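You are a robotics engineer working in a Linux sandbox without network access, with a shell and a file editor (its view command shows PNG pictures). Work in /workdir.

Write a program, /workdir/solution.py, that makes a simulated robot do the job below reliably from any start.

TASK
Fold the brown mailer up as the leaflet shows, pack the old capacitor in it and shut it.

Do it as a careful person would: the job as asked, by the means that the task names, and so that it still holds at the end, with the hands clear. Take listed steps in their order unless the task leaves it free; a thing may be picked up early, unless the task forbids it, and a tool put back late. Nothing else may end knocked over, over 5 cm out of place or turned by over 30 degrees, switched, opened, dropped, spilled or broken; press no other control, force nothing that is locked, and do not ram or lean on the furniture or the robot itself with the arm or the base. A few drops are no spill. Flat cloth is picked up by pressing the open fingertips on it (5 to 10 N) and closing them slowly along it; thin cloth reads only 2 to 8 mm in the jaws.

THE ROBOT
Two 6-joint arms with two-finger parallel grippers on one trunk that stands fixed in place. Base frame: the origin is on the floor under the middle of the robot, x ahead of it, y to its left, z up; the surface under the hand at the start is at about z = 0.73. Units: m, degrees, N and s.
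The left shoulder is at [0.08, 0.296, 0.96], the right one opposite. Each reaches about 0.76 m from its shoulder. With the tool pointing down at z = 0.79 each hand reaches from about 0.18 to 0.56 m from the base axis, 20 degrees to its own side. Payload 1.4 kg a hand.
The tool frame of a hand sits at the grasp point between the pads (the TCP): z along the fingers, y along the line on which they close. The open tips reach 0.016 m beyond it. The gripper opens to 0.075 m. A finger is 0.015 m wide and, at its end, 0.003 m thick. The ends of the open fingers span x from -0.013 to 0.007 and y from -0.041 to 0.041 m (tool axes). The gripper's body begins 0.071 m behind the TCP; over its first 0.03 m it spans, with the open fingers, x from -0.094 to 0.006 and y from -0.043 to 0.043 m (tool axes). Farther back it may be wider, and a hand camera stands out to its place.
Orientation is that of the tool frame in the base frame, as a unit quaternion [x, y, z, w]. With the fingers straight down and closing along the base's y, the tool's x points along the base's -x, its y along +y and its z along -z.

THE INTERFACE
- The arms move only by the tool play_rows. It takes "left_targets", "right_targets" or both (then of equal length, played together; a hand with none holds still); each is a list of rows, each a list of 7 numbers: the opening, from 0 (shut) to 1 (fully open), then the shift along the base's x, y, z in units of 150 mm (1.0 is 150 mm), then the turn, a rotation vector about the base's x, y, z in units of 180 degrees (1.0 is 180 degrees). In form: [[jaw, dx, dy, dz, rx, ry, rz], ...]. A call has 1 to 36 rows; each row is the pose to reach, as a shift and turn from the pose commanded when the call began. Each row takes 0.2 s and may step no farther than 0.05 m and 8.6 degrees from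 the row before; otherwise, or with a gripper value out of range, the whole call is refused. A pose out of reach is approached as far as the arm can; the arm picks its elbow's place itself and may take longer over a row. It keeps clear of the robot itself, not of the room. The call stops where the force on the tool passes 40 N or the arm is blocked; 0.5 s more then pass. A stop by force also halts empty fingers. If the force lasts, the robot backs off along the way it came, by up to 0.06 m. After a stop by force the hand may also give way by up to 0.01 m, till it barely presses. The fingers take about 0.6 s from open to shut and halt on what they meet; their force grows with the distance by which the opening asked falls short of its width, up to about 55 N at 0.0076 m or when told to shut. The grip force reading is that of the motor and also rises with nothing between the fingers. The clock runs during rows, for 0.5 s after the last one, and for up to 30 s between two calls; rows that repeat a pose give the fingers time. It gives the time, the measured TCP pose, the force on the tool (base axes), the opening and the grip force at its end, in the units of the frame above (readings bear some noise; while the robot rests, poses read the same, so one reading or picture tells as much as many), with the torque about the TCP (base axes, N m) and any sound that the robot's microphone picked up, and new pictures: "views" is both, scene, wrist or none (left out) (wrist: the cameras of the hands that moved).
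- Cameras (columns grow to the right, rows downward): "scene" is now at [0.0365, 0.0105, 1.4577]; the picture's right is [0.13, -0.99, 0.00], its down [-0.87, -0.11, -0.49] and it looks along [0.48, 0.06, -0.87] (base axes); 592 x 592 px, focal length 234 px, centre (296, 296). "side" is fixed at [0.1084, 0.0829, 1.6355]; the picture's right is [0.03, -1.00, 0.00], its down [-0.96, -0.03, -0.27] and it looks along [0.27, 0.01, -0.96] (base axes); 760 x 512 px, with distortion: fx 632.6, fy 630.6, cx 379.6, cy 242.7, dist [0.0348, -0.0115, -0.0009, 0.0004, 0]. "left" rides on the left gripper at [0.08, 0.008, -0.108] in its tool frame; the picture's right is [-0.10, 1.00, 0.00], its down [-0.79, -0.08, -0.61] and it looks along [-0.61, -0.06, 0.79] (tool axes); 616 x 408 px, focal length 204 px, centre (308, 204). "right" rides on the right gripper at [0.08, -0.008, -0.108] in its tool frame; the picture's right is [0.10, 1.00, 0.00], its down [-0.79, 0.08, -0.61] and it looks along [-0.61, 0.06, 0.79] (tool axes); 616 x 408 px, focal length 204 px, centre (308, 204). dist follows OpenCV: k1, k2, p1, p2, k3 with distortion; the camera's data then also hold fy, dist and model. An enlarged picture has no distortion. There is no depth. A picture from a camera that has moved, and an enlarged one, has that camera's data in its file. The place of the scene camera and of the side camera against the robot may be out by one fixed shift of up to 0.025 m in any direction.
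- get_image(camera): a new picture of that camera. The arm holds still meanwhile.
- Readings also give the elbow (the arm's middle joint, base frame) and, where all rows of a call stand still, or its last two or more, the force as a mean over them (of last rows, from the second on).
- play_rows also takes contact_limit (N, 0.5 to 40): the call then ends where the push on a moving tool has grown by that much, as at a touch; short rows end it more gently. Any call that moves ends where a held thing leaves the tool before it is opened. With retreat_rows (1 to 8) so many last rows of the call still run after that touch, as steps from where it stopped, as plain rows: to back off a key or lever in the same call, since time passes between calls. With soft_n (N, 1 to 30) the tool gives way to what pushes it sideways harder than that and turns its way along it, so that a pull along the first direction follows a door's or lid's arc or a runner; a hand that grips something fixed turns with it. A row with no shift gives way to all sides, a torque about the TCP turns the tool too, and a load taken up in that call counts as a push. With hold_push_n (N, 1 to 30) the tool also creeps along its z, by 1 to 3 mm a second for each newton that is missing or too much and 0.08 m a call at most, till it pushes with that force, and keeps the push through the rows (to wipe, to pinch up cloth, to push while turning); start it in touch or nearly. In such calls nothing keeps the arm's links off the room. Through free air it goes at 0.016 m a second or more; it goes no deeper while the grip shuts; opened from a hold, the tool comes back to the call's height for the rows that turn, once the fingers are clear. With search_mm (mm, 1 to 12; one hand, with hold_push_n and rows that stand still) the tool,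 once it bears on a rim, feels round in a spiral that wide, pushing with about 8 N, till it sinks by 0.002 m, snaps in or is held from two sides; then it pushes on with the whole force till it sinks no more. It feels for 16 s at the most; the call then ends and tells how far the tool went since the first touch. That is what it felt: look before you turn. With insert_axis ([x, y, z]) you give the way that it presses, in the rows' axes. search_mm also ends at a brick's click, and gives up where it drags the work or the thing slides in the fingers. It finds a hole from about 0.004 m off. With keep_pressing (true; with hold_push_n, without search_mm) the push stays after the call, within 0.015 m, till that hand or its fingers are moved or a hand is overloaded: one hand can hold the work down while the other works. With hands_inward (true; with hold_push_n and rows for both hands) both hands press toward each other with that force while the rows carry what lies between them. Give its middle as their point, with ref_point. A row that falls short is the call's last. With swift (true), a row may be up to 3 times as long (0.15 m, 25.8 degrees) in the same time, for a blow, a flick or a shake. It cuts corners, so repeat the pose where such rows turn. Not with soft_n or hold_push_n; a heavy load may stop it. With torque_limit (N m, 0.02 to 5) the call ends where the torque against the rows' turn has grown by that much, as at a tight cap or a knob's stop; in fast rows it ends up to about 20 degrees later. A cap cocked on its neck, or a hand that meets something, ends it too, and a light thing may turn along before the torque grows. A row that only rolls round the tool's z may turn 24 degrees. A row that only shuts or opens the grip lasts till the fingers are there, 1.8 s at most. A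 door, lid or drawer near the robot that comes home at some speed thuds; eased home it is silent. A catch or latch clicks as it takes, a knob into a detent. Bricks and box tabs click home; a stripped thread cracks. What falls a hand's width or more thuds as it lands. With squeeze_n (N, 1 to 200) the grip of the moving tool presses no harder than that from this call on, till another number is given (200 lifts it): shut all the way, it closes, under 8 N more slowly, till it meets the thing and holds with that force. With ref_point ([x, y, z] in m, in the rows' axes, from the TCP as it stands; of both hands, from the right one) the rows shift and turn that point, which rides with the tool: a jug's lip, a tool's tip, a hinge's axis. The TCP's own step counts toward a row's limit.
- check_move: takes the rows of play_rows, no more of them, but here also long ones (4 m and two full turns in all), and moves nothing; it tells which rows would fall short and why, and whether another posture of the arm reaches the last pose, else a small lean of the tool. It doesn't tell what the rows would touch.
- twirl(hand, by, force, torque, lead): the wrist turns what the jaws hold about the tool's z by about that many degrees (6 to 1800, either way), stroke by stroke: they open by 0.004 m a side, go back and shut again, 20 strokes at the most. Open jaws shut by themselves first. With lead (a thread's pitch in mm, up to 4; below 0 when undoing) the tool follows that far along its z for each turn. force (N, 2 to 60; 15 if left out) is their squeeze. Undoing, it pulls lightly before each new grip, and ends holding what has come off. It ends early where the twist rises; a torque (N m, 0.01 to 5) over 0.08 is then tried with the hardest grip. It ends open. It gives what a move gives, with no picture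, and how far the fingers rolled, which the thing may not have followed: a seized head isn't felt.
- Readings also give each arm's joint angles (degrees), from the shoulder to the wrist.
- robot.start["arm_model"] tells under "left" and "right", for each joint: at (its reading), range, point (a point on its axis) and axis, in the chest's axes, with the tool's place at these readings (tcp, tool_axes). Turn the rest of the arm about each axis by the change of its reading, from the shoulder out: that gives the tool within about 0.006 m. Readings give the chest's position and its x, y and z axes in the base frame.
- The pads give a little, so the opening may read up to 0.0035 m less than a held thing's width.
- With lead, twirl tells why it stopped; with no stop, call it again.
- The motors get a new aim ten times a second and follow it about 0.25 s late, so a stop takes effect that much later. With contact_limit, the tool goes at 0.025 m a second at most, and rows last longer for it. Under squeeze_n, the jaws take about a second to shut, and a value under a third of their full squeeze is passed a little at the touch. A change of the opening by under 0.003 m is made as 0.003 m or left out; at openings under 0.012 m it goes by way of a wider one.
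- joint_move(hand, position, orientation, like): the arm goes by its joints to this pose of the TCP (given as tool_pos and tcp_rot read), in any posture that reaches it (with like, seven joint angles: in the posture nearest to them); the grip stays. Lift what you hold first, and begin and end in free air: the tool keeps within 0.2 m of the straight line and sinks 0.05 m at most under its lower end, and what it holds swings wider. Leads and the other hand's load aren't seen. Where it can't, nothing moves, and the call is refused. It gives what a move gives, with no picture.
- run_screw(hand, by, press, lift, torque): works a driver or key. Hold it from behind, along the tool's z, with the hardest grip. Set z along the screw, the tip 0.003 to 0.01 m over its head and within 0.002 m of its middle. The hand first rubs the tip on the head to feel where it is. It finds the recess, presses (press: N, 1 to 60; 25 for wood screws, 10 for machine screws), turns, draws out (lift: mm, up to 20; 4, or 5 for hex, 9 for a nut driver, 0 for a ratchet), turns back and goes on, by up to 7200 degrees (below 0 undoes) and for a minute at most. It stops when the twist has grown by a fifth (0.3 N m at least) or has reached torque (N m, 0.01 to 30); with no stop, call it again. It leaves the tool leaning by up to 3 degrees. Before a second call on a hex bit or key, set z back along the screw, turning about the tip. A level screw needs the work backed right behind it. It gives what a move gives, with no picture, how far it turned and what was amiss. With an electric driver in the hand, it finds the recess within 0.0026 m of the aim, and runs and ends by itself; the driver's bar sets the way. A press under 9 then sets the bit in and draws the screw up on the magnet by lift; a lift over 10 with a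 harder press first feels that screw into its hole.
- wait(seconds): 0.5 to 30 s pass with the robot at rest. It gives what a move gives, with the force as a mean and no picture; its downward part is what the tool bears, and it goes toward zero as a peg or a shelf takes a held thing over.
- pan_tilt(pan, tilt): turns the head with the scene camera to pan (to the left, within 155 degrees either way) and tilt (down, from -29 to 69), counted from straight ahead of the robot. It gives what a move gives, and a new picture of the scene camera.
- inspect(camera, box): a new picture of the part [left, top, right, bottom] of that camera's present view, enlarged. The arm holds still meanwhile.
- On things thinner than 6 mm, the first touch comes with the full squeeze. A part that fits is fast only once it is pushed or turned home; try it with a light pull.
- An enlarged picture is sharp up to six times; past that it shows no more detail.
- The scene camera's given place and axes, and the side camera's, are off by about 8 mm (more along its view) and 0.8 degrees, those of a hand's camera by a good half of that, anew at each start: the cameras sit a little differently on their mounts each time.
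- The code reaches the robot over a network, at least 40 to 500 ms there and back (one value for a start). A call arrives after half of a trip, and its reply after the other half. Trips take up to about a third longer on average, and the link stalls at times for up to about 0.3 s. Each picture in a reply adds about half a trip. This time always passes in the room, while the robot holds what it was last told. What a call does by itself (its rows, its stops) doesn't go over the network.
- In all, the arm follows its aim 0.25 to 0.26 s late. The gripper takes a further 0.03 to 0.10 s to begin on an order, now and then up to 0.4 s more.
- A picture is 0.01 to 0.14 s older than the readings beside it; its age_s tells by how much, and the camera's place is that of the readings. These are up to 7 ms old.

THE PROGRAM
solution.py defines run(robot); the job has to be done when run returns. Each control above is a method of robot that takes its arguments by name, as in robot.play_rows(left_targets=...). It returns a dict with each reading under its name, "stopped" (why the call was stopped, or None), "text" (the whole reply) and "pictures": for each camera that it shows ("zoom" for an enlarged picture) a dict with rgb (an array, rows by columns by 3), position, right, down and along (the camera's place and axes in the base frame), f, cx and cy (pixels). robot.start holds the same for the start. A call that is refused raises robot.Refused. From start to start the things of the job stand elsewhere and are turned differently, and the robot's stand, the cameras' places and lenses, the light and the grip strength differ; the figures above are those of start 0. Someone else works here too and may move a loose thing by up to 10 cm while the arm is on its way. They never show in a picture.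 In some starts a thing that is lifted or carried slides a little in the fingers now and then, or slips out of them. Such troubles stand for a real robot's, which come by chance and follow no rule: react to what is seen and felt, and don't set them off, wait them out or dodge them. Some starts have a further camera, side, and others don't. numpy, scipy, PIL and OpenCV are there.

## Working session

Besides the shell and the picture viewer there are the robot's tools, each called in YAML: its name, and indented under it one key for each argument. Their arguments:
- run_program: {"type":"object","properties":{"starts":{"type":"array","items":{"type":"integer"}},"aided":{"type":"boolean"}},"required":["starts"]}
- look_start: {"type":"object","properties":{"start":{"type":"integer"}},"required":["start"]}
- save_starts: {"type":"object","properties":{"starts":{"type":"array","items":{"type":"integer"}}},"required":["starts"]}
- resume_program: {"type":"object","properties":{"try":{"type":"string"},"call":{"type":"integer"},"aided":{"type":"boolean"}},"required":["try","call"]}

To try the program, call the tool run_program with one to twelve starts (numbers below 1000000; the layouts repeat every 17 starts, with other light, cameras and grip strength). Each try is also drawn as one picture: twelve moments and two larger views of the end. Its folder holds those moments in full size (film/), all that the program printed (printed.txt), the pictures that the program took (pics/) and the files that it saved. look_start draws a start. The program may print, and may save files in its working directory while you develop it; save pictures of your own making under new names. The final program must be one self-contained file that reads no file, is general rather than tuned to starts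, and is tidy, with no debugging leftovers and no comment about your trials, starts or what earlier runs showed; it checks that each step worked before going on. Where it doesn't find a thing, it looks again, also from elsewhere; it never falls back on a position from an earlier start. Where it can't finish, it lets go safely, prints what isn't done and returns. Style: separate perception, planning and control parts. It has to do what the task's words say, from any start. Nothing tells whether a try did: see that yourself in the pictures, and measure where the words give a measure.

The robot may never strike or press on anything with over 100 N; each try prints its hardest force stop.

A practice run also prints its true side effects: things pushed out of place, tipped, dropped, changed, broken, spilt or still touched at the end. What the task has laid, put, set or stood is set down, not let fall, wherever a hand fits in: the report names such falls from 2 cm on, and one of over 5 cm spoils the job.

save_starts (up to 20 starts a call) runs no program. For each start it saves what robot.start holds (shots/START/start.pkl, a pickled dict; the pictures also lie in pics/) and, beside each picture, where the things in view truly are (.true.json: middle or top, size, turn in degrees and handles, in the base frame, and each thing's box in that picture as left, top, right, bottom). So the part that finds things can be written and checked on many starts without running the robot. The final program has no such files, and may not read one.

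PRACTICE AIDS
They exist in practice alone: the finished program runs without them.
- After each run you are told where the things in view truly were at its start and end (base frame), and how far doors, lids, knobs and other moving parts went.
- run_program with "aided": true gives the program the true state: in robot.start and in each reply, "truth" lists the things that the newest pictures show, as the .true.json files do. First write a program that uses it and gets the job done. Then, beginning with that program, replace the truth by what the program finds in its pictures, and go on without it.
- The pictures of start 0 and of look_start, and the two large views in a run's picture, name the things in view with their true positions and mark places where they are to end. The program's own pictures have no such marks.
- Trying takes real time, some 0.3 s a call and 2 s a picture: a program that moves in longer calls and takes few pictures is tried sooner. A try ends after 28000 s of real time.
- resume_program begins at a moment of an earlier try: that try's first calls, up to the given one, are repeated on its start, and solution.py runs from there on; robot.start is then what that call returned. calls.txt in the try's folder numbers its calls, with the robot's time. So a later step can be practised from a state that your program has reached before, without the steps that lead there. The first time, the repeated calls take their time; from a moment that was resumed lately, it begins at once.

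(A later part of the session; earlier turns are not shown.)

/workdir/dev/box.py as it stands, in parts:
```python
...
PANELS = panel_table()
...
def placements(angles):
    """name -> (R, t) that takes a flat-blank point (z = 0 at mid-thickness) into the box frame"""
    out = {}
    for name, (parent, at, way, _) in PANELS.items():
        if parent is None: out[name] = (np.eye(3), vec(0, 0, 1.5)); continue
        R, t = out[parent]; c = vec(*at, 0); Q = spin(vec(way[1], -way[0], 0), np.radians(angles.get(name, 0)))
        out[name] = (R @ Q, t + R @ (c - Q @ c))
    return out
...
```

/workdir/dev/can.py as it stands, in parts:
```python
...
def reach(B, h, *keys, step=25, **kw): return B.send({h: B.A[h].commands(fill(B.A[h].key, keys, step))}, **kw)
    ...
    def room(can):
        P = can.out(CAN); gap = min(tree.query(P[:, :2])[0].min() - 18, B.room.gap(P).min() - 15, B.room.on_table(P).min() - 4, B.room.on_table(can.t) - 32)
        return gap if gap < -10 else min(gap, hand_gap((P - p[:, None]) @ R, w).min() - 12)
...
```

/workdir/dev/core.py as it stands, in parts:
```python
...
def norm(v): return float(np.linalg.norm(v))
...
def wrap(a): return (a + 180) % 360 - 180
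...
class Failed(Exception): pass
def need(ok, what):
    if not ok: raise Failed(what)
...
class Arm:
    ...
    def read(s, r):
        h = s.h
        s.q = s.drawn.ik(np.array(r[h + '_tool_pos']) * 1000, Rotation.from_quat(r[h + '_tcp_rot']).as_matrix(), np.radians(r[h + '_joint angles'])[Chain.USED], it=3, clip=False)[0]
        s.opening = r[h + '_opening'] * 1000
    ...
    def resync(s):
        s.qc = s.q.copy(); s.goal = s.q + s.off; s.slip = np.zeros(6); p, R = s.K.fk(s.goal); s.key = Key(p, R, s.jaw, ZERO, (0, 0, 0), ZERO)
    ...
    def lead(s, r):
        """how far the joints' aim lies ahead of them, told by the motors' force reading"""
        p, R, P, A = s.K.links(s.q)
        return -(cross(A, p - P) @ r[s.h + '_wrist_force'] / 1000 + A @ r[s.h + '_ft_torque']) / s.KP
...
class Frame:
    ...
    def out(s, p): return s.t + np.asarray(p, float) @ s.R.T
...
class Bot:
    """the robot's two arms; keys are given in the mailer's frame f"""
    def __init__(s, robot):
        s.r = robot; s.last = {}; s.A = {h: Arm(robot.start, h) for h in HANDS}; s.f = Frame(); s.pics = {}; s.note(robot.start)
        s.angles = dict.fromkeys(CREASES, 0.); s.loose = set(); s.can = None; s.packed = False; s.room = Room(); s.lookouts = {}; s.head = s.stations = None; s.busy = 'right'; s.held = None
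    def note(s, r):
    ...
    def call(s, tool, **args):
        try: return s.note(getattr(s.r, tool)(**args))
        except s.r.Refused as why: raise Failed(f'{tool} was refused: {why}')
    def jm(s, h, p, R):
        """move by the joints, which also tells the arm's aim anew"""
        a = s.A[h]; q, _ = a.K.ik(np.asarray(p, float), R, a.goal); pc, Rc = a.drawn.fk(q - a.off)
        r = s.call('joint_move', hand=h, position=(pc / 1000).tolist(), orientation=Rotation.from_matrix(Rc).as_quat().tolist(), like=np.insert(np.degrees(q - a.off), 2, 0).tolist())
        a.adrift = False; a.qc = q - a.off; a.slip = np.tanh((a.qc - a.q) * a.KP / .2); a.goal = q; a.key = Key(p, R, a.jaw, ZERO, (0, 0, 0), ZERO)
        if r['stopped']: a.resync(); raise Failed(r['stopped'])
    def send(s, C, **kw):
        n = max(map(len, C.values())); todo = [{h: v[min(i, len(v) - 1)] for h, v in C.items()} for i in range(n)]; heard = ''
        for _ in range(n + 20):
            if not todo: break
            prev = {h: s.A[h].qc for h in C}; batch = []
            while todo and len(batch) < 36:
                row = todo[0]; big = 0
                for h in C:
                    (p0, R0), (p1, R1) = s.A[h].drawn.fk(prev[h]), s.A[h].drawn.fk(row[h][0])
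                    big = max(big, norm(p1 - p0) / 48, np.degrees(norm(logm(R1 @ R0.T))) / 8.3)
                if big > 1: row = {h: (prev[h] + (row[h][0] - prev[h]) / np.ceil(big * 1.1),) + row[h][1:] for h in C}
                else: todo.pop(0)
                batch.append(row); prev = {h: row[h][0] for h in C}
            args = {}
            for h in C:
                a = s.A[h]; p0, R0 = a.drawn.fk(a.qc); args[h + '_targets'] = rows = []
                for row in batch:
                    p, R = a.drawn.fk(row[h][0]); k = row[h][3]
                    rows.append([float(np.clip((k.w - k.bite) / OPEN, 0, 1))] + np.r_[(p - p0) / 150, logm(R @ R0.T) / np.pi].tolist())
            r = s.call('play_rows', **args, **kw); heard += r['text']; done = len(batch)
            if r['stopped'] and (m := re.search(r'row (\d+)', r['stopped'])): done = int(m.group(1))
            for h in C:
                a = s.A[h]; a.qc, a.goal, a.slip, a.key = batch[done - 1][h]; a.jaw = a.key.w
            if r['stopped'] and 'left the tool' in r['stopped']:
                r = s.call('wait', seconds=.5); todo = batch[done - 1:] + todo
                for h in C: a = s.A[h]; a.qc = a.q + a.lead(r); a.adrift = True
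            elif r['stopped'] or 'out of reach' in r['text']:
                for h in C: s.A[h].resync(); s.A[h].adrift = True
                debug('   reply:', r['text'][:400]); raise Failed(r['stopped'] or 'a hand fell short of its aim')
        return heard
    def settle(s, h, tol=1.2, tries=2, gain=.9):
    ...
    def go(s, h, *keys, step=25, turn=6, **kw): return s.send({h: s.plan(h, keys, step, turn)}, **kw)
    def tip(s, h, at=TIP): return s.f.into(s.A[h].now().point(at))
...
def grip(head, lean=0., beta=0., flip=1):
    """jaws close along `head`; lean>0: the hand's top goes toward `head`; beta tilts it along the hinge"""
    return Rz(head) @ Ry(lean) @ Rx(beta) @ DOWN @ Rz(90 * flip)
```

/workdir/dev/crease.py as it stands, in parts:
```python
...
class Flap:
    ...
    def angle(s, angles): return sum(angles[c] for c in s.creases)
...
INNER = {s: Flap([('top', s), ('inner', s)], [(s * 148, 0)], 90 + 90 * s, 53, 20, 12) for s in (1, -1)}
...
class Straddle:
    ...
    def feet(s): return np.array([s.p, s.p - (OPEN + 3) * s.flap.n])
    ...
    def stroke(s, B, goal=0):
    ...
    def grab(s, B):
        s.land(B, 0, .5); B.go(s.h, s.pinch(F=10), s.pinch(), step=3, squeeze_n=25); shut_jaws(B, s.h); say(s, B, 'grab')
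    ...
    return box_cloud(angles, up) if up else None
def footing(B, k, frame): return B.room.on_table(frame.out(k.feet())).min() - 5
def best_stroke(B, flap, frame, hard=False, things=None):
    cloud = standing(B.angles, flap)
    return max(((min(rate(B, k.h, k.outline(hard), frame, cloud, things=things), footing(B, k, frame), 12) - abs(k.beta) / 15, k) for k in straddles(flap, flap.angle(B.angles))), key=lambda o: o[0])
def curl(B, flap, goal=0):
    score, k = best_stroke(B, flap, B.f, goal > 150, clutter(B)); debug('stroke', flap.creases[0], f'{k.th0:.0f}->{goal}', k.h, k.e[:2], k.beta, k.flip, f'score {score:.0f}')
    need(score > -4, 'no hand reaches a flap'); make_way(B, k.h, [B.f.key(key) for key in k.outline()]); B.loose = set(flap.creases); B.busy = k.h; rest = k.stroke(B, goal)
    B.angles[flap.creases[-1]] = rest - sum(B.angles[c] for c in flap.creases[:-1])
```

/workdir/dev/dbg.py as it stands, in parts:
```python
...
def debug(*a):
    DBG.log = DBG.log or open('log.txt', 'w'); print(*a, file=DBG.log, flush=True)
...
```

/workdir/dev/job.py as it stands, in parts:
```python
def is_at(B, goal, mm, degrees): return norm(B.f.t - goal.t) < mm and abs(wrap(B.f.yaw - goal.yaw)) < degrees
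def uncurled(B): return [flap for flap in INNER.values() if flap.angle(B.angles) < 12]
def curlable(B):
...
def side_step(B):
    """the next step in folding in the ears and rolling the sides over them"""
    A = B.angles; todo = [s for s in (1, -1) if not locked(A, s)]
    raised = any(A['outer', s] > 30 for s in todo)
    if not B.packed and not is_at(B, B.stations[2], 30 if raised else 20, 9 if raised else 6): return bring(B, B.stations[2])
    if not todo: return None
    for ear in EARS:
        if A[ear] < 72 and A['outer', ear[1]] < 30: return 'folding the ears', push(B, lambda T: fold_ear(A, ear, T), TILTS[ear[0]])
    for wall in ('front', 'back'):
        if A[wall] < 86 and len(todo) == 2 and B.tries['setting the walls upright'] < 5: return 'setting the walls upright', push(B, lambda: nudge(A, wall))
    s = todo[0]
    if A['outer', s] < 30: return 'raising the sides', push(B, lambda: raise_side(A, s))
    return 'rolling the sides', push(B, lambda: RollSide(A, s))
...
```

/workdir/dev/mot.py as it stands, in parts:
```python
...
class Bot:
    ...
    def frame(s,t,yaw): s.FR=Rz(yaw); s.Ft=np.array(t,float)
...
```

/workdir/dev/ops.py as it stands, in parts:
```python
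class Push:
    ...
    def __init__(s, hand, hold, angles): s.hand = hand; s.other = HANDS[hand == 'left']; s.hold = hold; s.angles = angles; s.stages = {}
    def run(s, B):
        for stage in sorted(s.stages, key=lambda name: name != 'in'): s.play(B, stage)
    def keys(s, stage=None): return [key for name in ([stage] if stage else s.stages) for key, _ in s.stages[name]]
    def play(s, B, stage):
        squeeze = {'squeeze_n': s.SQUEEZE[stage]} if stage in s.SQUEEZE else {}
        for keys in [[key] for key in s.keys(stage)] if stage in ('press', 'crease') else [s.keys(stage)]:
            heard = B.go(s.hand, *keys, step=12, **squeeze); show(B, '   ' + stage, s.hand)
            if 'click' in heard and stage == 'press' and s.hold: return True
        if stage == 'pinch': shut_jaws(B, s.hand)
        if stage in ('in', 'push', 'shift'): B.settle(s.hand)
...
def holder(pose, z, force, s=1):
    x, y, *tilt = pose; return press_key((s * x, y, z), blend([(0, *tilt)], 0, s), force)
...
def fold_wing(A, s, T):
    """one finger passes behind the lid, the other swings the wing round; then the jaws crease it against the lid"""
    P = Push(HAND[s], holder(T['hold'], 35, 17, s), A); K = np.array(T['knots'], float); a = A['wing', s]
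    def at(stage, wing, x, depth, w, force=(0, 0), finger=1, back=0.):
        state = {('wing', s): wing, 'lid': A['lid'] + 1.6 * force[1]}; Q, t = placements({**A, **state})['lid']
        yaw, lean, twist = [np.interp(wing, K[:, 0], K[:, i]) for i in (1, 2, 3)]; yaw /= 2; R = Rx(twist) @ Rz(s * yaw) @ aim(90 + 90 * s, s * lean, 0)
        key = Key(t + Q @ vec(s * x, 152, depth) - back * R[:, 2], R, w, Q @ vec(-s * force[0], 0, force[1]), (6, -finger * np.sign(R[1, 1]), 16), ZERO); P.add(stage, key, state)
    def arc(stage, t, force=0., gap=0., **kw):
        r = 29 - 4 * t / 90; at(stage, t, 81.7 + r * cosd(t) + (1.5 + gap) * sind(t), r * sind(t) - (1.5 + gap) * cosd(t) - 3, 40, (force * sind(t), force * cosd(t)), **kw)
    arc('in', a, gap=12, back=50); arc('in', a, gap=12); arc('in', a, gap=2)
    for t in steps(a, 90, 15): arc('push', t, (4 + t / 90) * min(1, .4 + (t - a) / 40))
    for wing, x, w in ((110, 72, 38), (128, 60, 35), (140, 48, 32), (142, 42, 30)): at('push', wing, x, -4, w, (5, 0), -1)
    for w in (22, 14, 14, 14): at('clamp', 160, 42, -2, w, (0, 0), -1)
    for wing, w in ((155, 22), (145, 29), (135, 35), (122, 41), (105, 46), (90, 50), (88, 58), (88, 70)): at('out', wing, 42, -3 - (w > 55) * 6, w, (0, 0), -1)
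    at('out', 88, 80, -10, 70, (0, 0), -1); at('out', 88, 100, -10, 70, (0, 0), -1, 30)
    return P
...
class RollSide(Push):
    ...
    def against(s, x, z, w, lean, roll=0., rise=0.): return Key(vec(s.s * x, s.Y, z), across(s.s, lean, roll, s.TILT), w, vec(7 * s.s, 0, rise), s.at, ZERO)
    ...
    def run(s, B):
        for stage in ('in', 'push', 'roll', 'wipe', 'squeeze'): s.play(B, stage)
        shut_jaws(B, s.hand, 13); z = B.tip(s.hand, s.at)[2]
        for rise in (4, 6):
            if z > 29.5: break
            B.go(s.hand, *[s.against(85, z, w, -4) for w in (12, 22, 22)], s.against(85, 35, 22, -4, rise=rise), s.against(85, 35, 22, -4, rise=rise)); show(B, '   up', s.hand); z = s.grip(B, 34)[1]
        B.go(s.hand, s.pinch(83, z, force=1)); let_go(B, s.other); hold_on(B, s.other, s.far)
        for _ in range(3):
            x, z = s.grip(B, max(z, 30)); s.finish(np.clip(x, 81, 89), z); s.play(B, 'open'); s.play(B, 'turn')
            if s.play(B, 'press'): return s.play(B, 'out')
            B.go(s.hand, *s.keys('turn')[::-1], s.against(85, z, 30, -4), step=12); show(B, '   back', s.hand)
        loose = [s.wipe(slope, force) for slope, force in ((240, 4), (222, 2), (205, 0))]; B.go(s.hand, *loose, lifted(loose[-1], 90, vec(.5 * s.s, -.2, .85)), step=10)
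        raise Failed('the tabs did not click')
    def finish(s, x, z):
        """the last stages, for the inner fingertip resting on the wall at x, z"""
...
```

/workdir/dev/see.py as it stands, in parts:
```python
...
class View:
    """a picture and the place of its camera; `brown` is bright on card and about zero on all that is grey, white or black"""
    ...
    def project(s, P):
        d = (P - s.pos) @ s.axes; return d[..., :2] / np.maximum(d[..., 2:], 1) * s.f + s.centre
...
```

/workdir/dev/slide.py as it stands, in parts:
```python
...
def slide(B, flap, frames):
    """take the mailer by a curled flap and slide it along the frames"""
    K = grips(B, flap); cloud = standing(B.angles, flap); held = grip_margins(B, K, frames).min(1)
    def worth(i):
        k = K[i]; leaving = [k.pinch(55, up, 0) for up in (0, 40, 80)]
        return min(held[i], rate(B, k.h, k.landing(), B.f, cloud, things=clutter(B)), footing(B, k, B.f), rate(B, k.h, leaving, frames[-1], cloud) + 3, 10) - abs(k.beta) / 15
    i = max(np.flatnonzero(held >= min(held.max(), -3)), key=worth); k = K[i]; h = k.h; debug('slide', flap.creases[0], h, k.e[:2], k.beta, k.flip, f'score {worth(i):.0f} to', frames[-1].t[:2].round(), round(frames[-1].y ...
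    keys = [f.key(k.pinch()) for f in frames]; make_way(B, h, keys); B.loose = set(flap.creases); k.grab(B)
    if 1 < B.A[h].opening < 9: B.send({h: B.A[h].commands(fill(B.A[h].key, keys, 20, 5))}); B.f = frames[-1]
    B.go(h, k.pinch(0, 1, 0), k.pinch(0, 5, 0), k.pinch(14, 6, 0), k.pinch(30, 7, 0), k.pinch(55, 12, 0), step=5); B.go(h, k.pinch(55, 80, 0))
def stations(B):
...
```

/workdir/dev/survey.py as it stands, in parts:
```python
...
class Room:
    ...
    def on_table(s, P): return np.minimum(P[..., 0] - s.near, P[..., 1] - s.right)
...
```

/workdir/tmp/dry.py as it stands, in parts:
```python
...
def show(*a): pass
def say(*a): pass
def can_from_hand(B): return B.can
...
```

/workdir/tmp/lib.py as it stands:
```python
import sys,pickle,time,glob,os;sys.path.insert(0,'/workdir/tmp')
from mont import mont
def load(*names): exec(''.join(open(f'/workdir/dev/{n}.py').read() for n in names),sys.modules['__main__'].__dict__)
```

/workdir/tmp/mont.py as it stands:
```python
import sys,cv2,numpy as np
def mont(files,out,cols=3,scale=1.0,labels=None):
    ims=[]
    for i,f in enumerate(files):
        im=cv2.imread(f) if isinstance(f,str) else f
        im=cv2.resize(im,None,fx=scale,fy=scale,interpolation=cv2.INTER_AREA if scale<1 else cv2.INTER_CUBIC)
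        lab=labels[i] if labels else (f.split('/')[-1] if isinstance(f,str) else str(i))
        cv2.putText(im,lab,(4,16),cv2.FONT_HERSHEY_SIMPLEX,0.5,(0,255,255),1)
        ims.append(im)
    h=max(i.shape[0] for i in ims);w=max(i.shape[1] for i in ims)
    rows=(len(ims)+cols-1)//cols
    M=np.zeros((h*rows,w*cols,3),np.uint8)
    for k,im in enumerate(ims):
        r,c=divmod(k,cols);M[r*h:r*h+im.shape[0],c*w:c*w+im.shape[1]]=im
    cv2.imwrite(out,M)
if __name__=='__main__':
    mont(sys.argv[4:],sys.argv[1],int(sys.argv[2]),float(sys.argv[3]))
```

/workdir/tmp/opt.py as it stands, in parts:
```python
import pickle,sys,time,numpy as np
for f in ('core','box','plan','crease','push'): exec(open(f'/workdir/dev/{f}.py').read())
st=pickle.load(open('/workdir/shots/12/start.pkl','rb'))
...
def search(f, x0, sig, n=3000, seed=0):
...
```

```bash
cd /workdir; cp -r dev old/dev077
python3 - <<'P'
import re
def sub(f,a,b,n=1):
    s=open(f'/workdir/dev/{f}.py').read(); assert s.count(a)>=1,(f,a); open(f'/workdir/dev/{f}.py','w').write(s.replace(a,b) if n==0 else s.replace(a,b,n))
sub('core',"""        if r['stopped']: a.resync(); raise Failed(r['stopped'])
""","""        if r['stopped']: s.regain(); raise Failed(r['stopped'])
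    def regain(s):
        \"\"\"a stop halts both arms: learn where their aims have been left\"\"\"
        r = s.call('wait', seconds=.5)
        for a in s.A.values(): a.resync(); a.qc = a.q + a.lead(r); a.adrift = True
""")
sub('core',"""                r = s.call('wait', seconds=.5); todo = batch[done - 1:] + todo
                for h in C: a = s.A[h]; a.qc = a.q + a.lead(r); a.adrift = True
            elif r['stopped'] or 'out of reach' in r['text']:
                for h in C: s.A[h].resync(); s.A[h].adrift = True
                debug('   reply:', r['text'][:400]); raise Failed(r['stopped'] or 'a hand fell short of its aim')
""","""                C = {h: (a.qc, a.goal, a.slip, a.key) for h, a in s.A.items()}; todo = [{**C, **row} for row in batch[done - 1:] + todo]; s.regain(); debug('   (left the tool)')
            elif r['stopped'] or 'out of reach' in r['text']:
                s.regain(); raise Failed(r['stopped'] or re.search('.*out of reach.*', r['text'])[0])
""")
sub('core',"s.busy = 'right'; s.held = None","s.busy = 'right'; s.held = None; s.mishaps = []")
sub('crease',"""def footing(B, k, frame): return B.room.on_table(frame.out(k.feet())).min() - 5
""","""def footing(B, k, frame):
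    \"\"\"margin of the fingertips from the table's edges; low for a hand pose like one that has failed there\"\"\"
    alike = [abs(k.beta - other.beta) for other, where in B.mishaps if (other.flap, other.h, other.flip) == (k.flap, k.h, k.flip) and other.e is k.e and is_near(frame, where, 30, 12)]
    blame = sum(max(0, 2 - d / 15) for d in alike); return min(B.room.on_table(frame.out(k.feet())).min() - 5, 2 - 2 * blame if blame else 99)
def is_near(a, b, mm, degrees): return norm(a.t - b.t) < mm and abs(wrap(a.yaw - b.yaw)) < degrees
""")
sub('crease',"B.busy = k.h; rest = k.stroke(B, goal)\n","B.busy = k.h\n    B.mishaps.append((k, B.f)); rest = k.stroke(B, goal); B.mishaps.pop()\n")
sub('slide',"B.loose = set(flap.creases); k.grab(B)\n","B.loose = set(flap.creases); B.busy = h; B.mishaps.append((k, B.f)); k.grab(B)\n")
sub('slide',"; B.f = frames[-1]\n","; B.f = frames[-1]; B.mishaps.pop()\n")
sub('job',"def is_at(B, goal, mm, degrees): return norm(B.f.t - goal.t) < mm and abs(wrap(B.f.yaw - goal.yaw)) < degrees\n","")
sub('job',"is_at(B, ","is_near(B.f, ",0)
sub('job',"if A['outer', s] < 30: return 'raising the sides'","if A['outer', s] < 30 and INNER[s].angle(A) < 85: return 'raising the sides'")
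sub('ops',"'lid': A['lid'] + 1.6 * force[1]}","'lid': A['lid'] + 3 * force[1]}")
sub('ops',"r = 29 - 4 * t / 90;","r = 30 - 4 * t / 90;")
sub('ops',"arc('push', t, (4 + t / 90) * min(1, .4 + (t - a) / 40))","arc('push', t, (5.5 if a < 10 else 6.7) * min(1, .4 + (t - a) / 40))")
sub('ops',"holder(T['hold'], 35, 17, s)","holder(T['hold'], 35, 19, s)")
sub('ops',"""        for rise in (4, 6):
            if z > 29.5: break
            B.go(s.hand, *[s.against(85, z, w, -4) for w in (12, 22, 22)], s.against(85, 35, 22, -4, rise=rise), s.against(85, 35, 22, -4, rise=rise)); show(B, '   up', s.hand); z = s.grip(B, 34)[1]
""","""        z = s.reseat(B, z)
""")
sub('ops',"""            x, z = s.grip(B, max(z, 30)); s.finish(np.clip(x, 81, 89), z); s.play(B, 'open'); s.play(B, 'turn')
""","""            x, z = s.grip(B, np.clip(z, 29, 33)); z = s.reseat(B, z); s.finish(np.clip(x, 81, 89), z); s.play(B, 'open'); s.play(B, 'turn'); s.check(B)
""")
sub('ops',"show(B, '   back', s.hand)\n","show(B, '   back', s.hand); s.check(B)\n")
sub('ops',"""    def run(s, B):
        for stage in ('in', 'push', 'roll', 'wipe', 'squeeze')""","""    def reseat(s, B, z):
        \"\"\"slide the inner fingertip to half the wall's height, if it is far from there; gives its height\"\"\"
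        for force in (3, 5):
            if 22.5 < z < 36: break
            B.go(s.hand, *[s.against(85, z, w, -4) for w in (12, 22, 22)], *[s.against(85, 27, 22, -4, rise=np.copysign(force, 27 - z))] * 2); show(B, '   reseat', s.hand); z = s.grip(B, 28)[1]
        return z
    def check(s, B): need(abs(B.tip(s.hand, s.at)[0]) < 108, 'the finger slipped off the side wall')
    def run(s, B):
        for stage in ('in', 'push', 'roll', 'wipe', 'squeeze')""")
P
cd tmp; OMP_NUM_THREADS=1 python3 dry.py 3 9; grep -A3 wings dry3.txt
```

```text
3 Not done: rolling the sides
t 1003 real 14 dict_values([1, 5, 5, 2, 1, 4, 1, 7]) fw=90 bw=92 l=4 tf=26 rfe=88 rbe=88 row=48 rwt=0 riw=21 rlw=0 lfe=88 lbe=88 low=0 lwt=0 liw=21 llw=0
9 Not done: rolling the sides
t 1027 real 13 dict_values([1, 5, 4, 4, 1, 4, 1, 7]) fw=90 bw=92 l=4 tf=26 rfe=88 rbe=88 row=48 rwt=0 riw=21 rlw=0 lfe=88 lbe=88 low=0 lwt=0 liw=58 llw=0
```

```bash
cd /workdir/tmp; sed -i 's/^def say(\*a): pass/def say(*a): pass\nRollSide.check=lambda s,B:None/' dry.py; OMP_NUM_THREADS=1 python3 dry.py 3 9; grep -A3 wings dry3.txt
cat > d0.py <<'P'
from lib import *
load(*'core box see survey plan crease slide push can ops calib job dbg'.split())
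def stream(f):
    with open(f,'rb') as h:
        while True:
            try: yield pickle.load(h)
            except EOFError: return
def mkview(v):
    pic=dict(rgb=cv2.imdecode(v['png'],1),f=v['f'],cx=v['cx'],cy=v['cy']); V=View(pic,v['pos'].copy(),v['axes'].copy()); V.raw=pic['rgb']; V.camera=v['camera']; return V
def draw(V,f,angles,col=(0,255,0),im=None):
    im=V.raw[...,::-1].copy() if im is None else im
    for n,(R,t) in placements(angles).items():
        P=np.c_[np.array(PANELS[n][3]),np.zeros(len(PANELS[n][3]))]@R.T+t; uv=V.project(f.out(P))
        cv2.polylines(im,[np.round(uv*8).astype('i4')],True,col,1,cv2.LINE_AA,3)
    return im
P
cat > d1.py <<'P'
exec(open('d0.py').read())
D=list(stream(f'/workdir/runs/{sys.argv[1]}/data.pkl')); print([(i,d['step'][:12]) for i,d in enumerate(D)])
ims=[]
for i in map(int,sys.argv[2:]):
    d=D[i]
    for v in d['views']:
        V=mkview(v); print(V.raw.shape, round(V.f), V.pos.round(),end=' | '); im=V.raw[...,::-1]; k=520/max(im.shape[:2]); ims.append(cv2.resize(im,None,fx=k,fy=k,interpolation=cv2.INTER_AREA))
    print()
mont(ims,'a.png',3)
P
python3 d1.py 077_start25 3 12 19 22
```

```text
3 t 932 real 14 dict_values([1, 5, 5, 2, 1, 4, 2, 2, 1, 2, 1, 1]) fw=90 bw=92 l=91 tf=87 rfe=88 rbe=88 row=90 rwt=90 riw=90 rlw=88 lfe=88 lbe=88 low=90 lwt=90 liw=90 llw=88
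9 t 948 real 14 dict_values([1, 5, 4, 4, 1, 4, 2, 2, 1, 2, 1, 1]) fw=90 bw=92 l=91 tf=87 rfe=88 rbe=88 row=90 rwt=90 riw=90 rlw=88 lfe=88 lbe=88 low=90 lwt=90 liw=90 llw=88
## folding the wings call 293 @790
  fitted 6->6 
   = 423,-4 yaw -93.5 can 423,-4,733 fw=90 bw=92 l=4 tf=26 rfe=88 rbe=88 row=90 rwt=90 riw=90 lfe=88 lbe=88 low=90 lwt=90 liw=90 llw=88
## folding the wings call 306 @828
  fitted 5->5 
   = 423,-4 yaw -93.5 can 423,-4,733 fw=90 bw=92 l=4 tf=26 rfe=88 rbe=88 row=90 rwt=90 riw=90 rlw=88 lfe=88 lbe=88 low=90 lwt=90 liw=90 llw=88
## folding the tuck flap call 320 @869
[(0, ''), (1, 'moving the c'), (2, 'curling a fl'), (3, 'curling a fl'), (4, 'sliding the '), (5, 'curling a fl'), (6, 'sliding the '), (7, 'raising the '), (8, 'raising the '), (9, 'raising the '), (10, 'raising the '), (11, 'curling a fl'), (12, 'raising the '), (13, 'sliding the '), (14, 'folding the '), (15, 'folding the '), (16, 'folding the '), (17, 'folding the '), (18, 'setting the '), (19, 'raising the '), (20, 'rolling the '), (21, 'raising the '), (22, 'rolling the '), (23, 'packing the '), (24, 'folding the '), (25, 'folding the '), (26, 'folding the '), (27, 'shutting the')]
(408, 616, 3) 437 [ 323.  494. 1055.] | (408, 616, 3) 639 [ 309. -414.  997.] | (592, 592, 3) 914 [  41.   17. 1454.] | 
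(408, 616, 3) 378 [ 306.  420. 1031.] | (408, 616, 3) 444 [ 341. -399. 1007.] | (592, 592, 3) 868 [  41.   17. 1454.] | 
(408, 616, 3) 498 [ 308.  270. 1115.] | (408, 616, 3) 441 [ 318. -419. 1000.] | (592, 592, 3) 868 [  41.   17. 1454.] | 
(408, 616, 3) 494 [ 310.  270. 1116.] | (408, 616, 3) 515 [ 320. -419. 1005.] | (592, 592, 3) 996 [  41.   17. 1454.] | 
```

View /workdir/tmp/a.png

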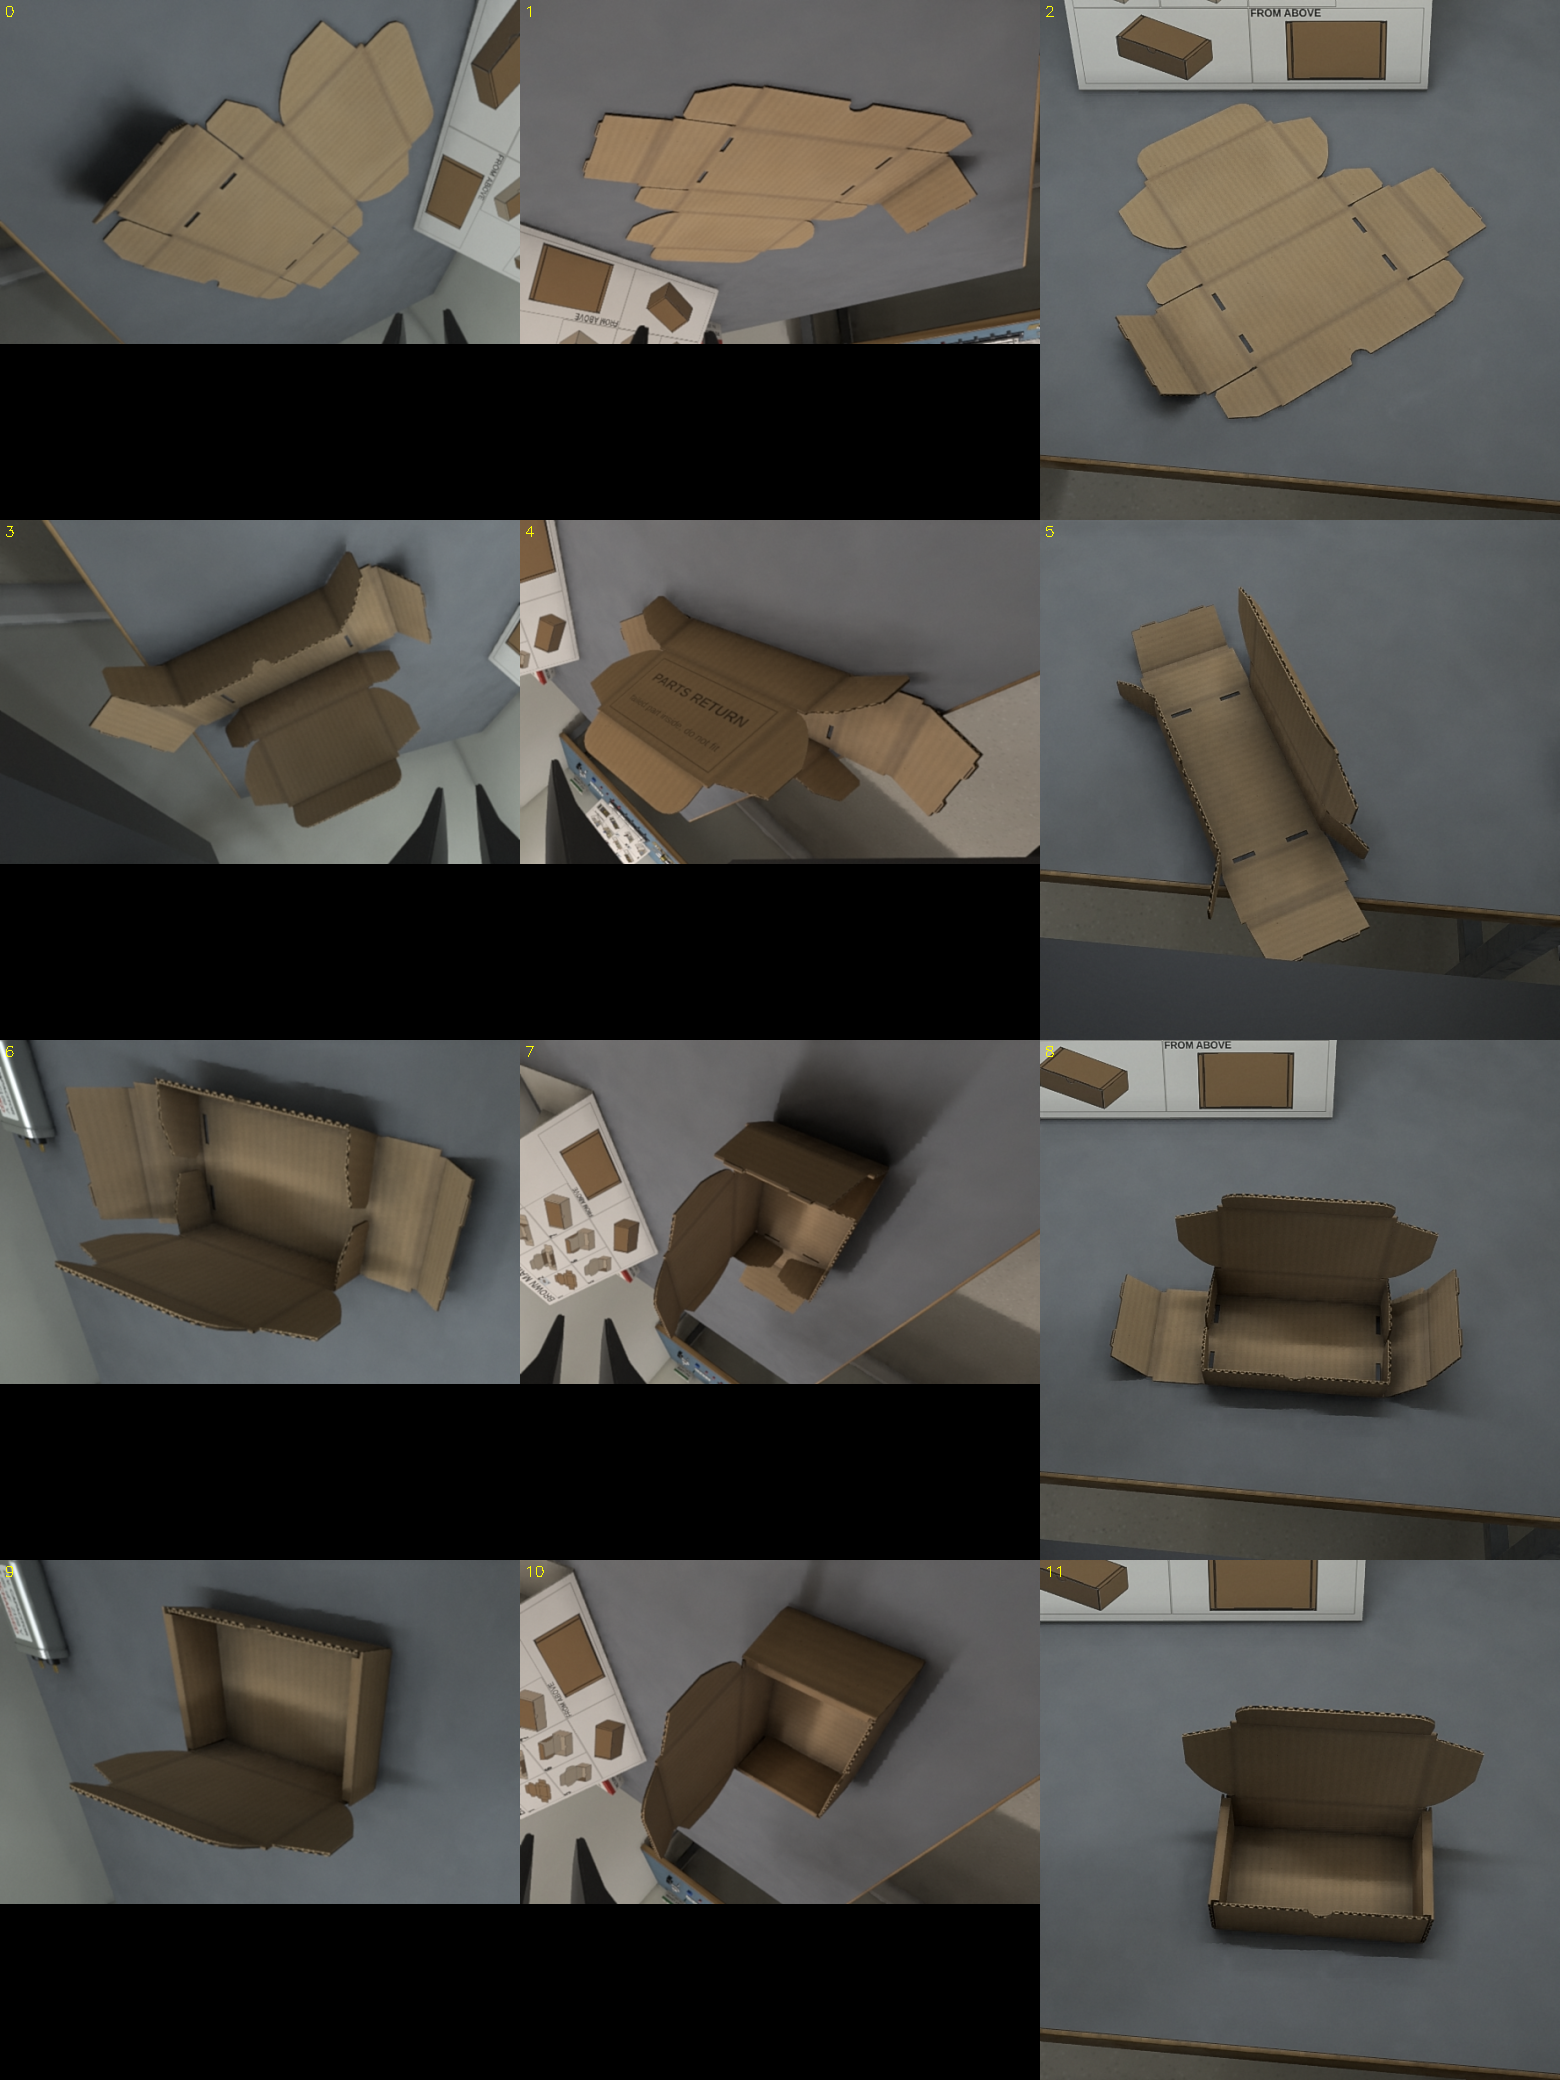

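```bash
cd /workdir/tmp; cat > d2.py <<'P'
exec(open('d0.py').read())
ims=[]
for run,i in (('077_start20',-3),('077_start23',14),('077_start26',-1),('077_start28',8),('077_start32',16),('076_start2',12)):
    d=list(stream(f'/workdir/runs/{run}/data.pkl'))[i]
    for v in d['views']:
        V=mkview(v); g=V.rgb+4; c=np.log(g[...,0]/g[...,2]/V.cast); k=260/V.raw.shape[0]*(.75 if V.camera!='scene' else 1)
        a=cv2.resize(V.raw[...,::-1],None,fx=k,fy=k,interpolation=cv2.INTER_AREA); b=cv2.resize(cv2.applyColorMap(np.clip((c+.1)*255,0,255).astype('u1'),cv2.COLORMAP_JET),None,fx=k,fy=k,interpolation=cv2.INTER_AREA)
        ims+=[a,b]
mont(ims,'a.png',6)
P
python3 d2.py
```

```text
(no output)
```

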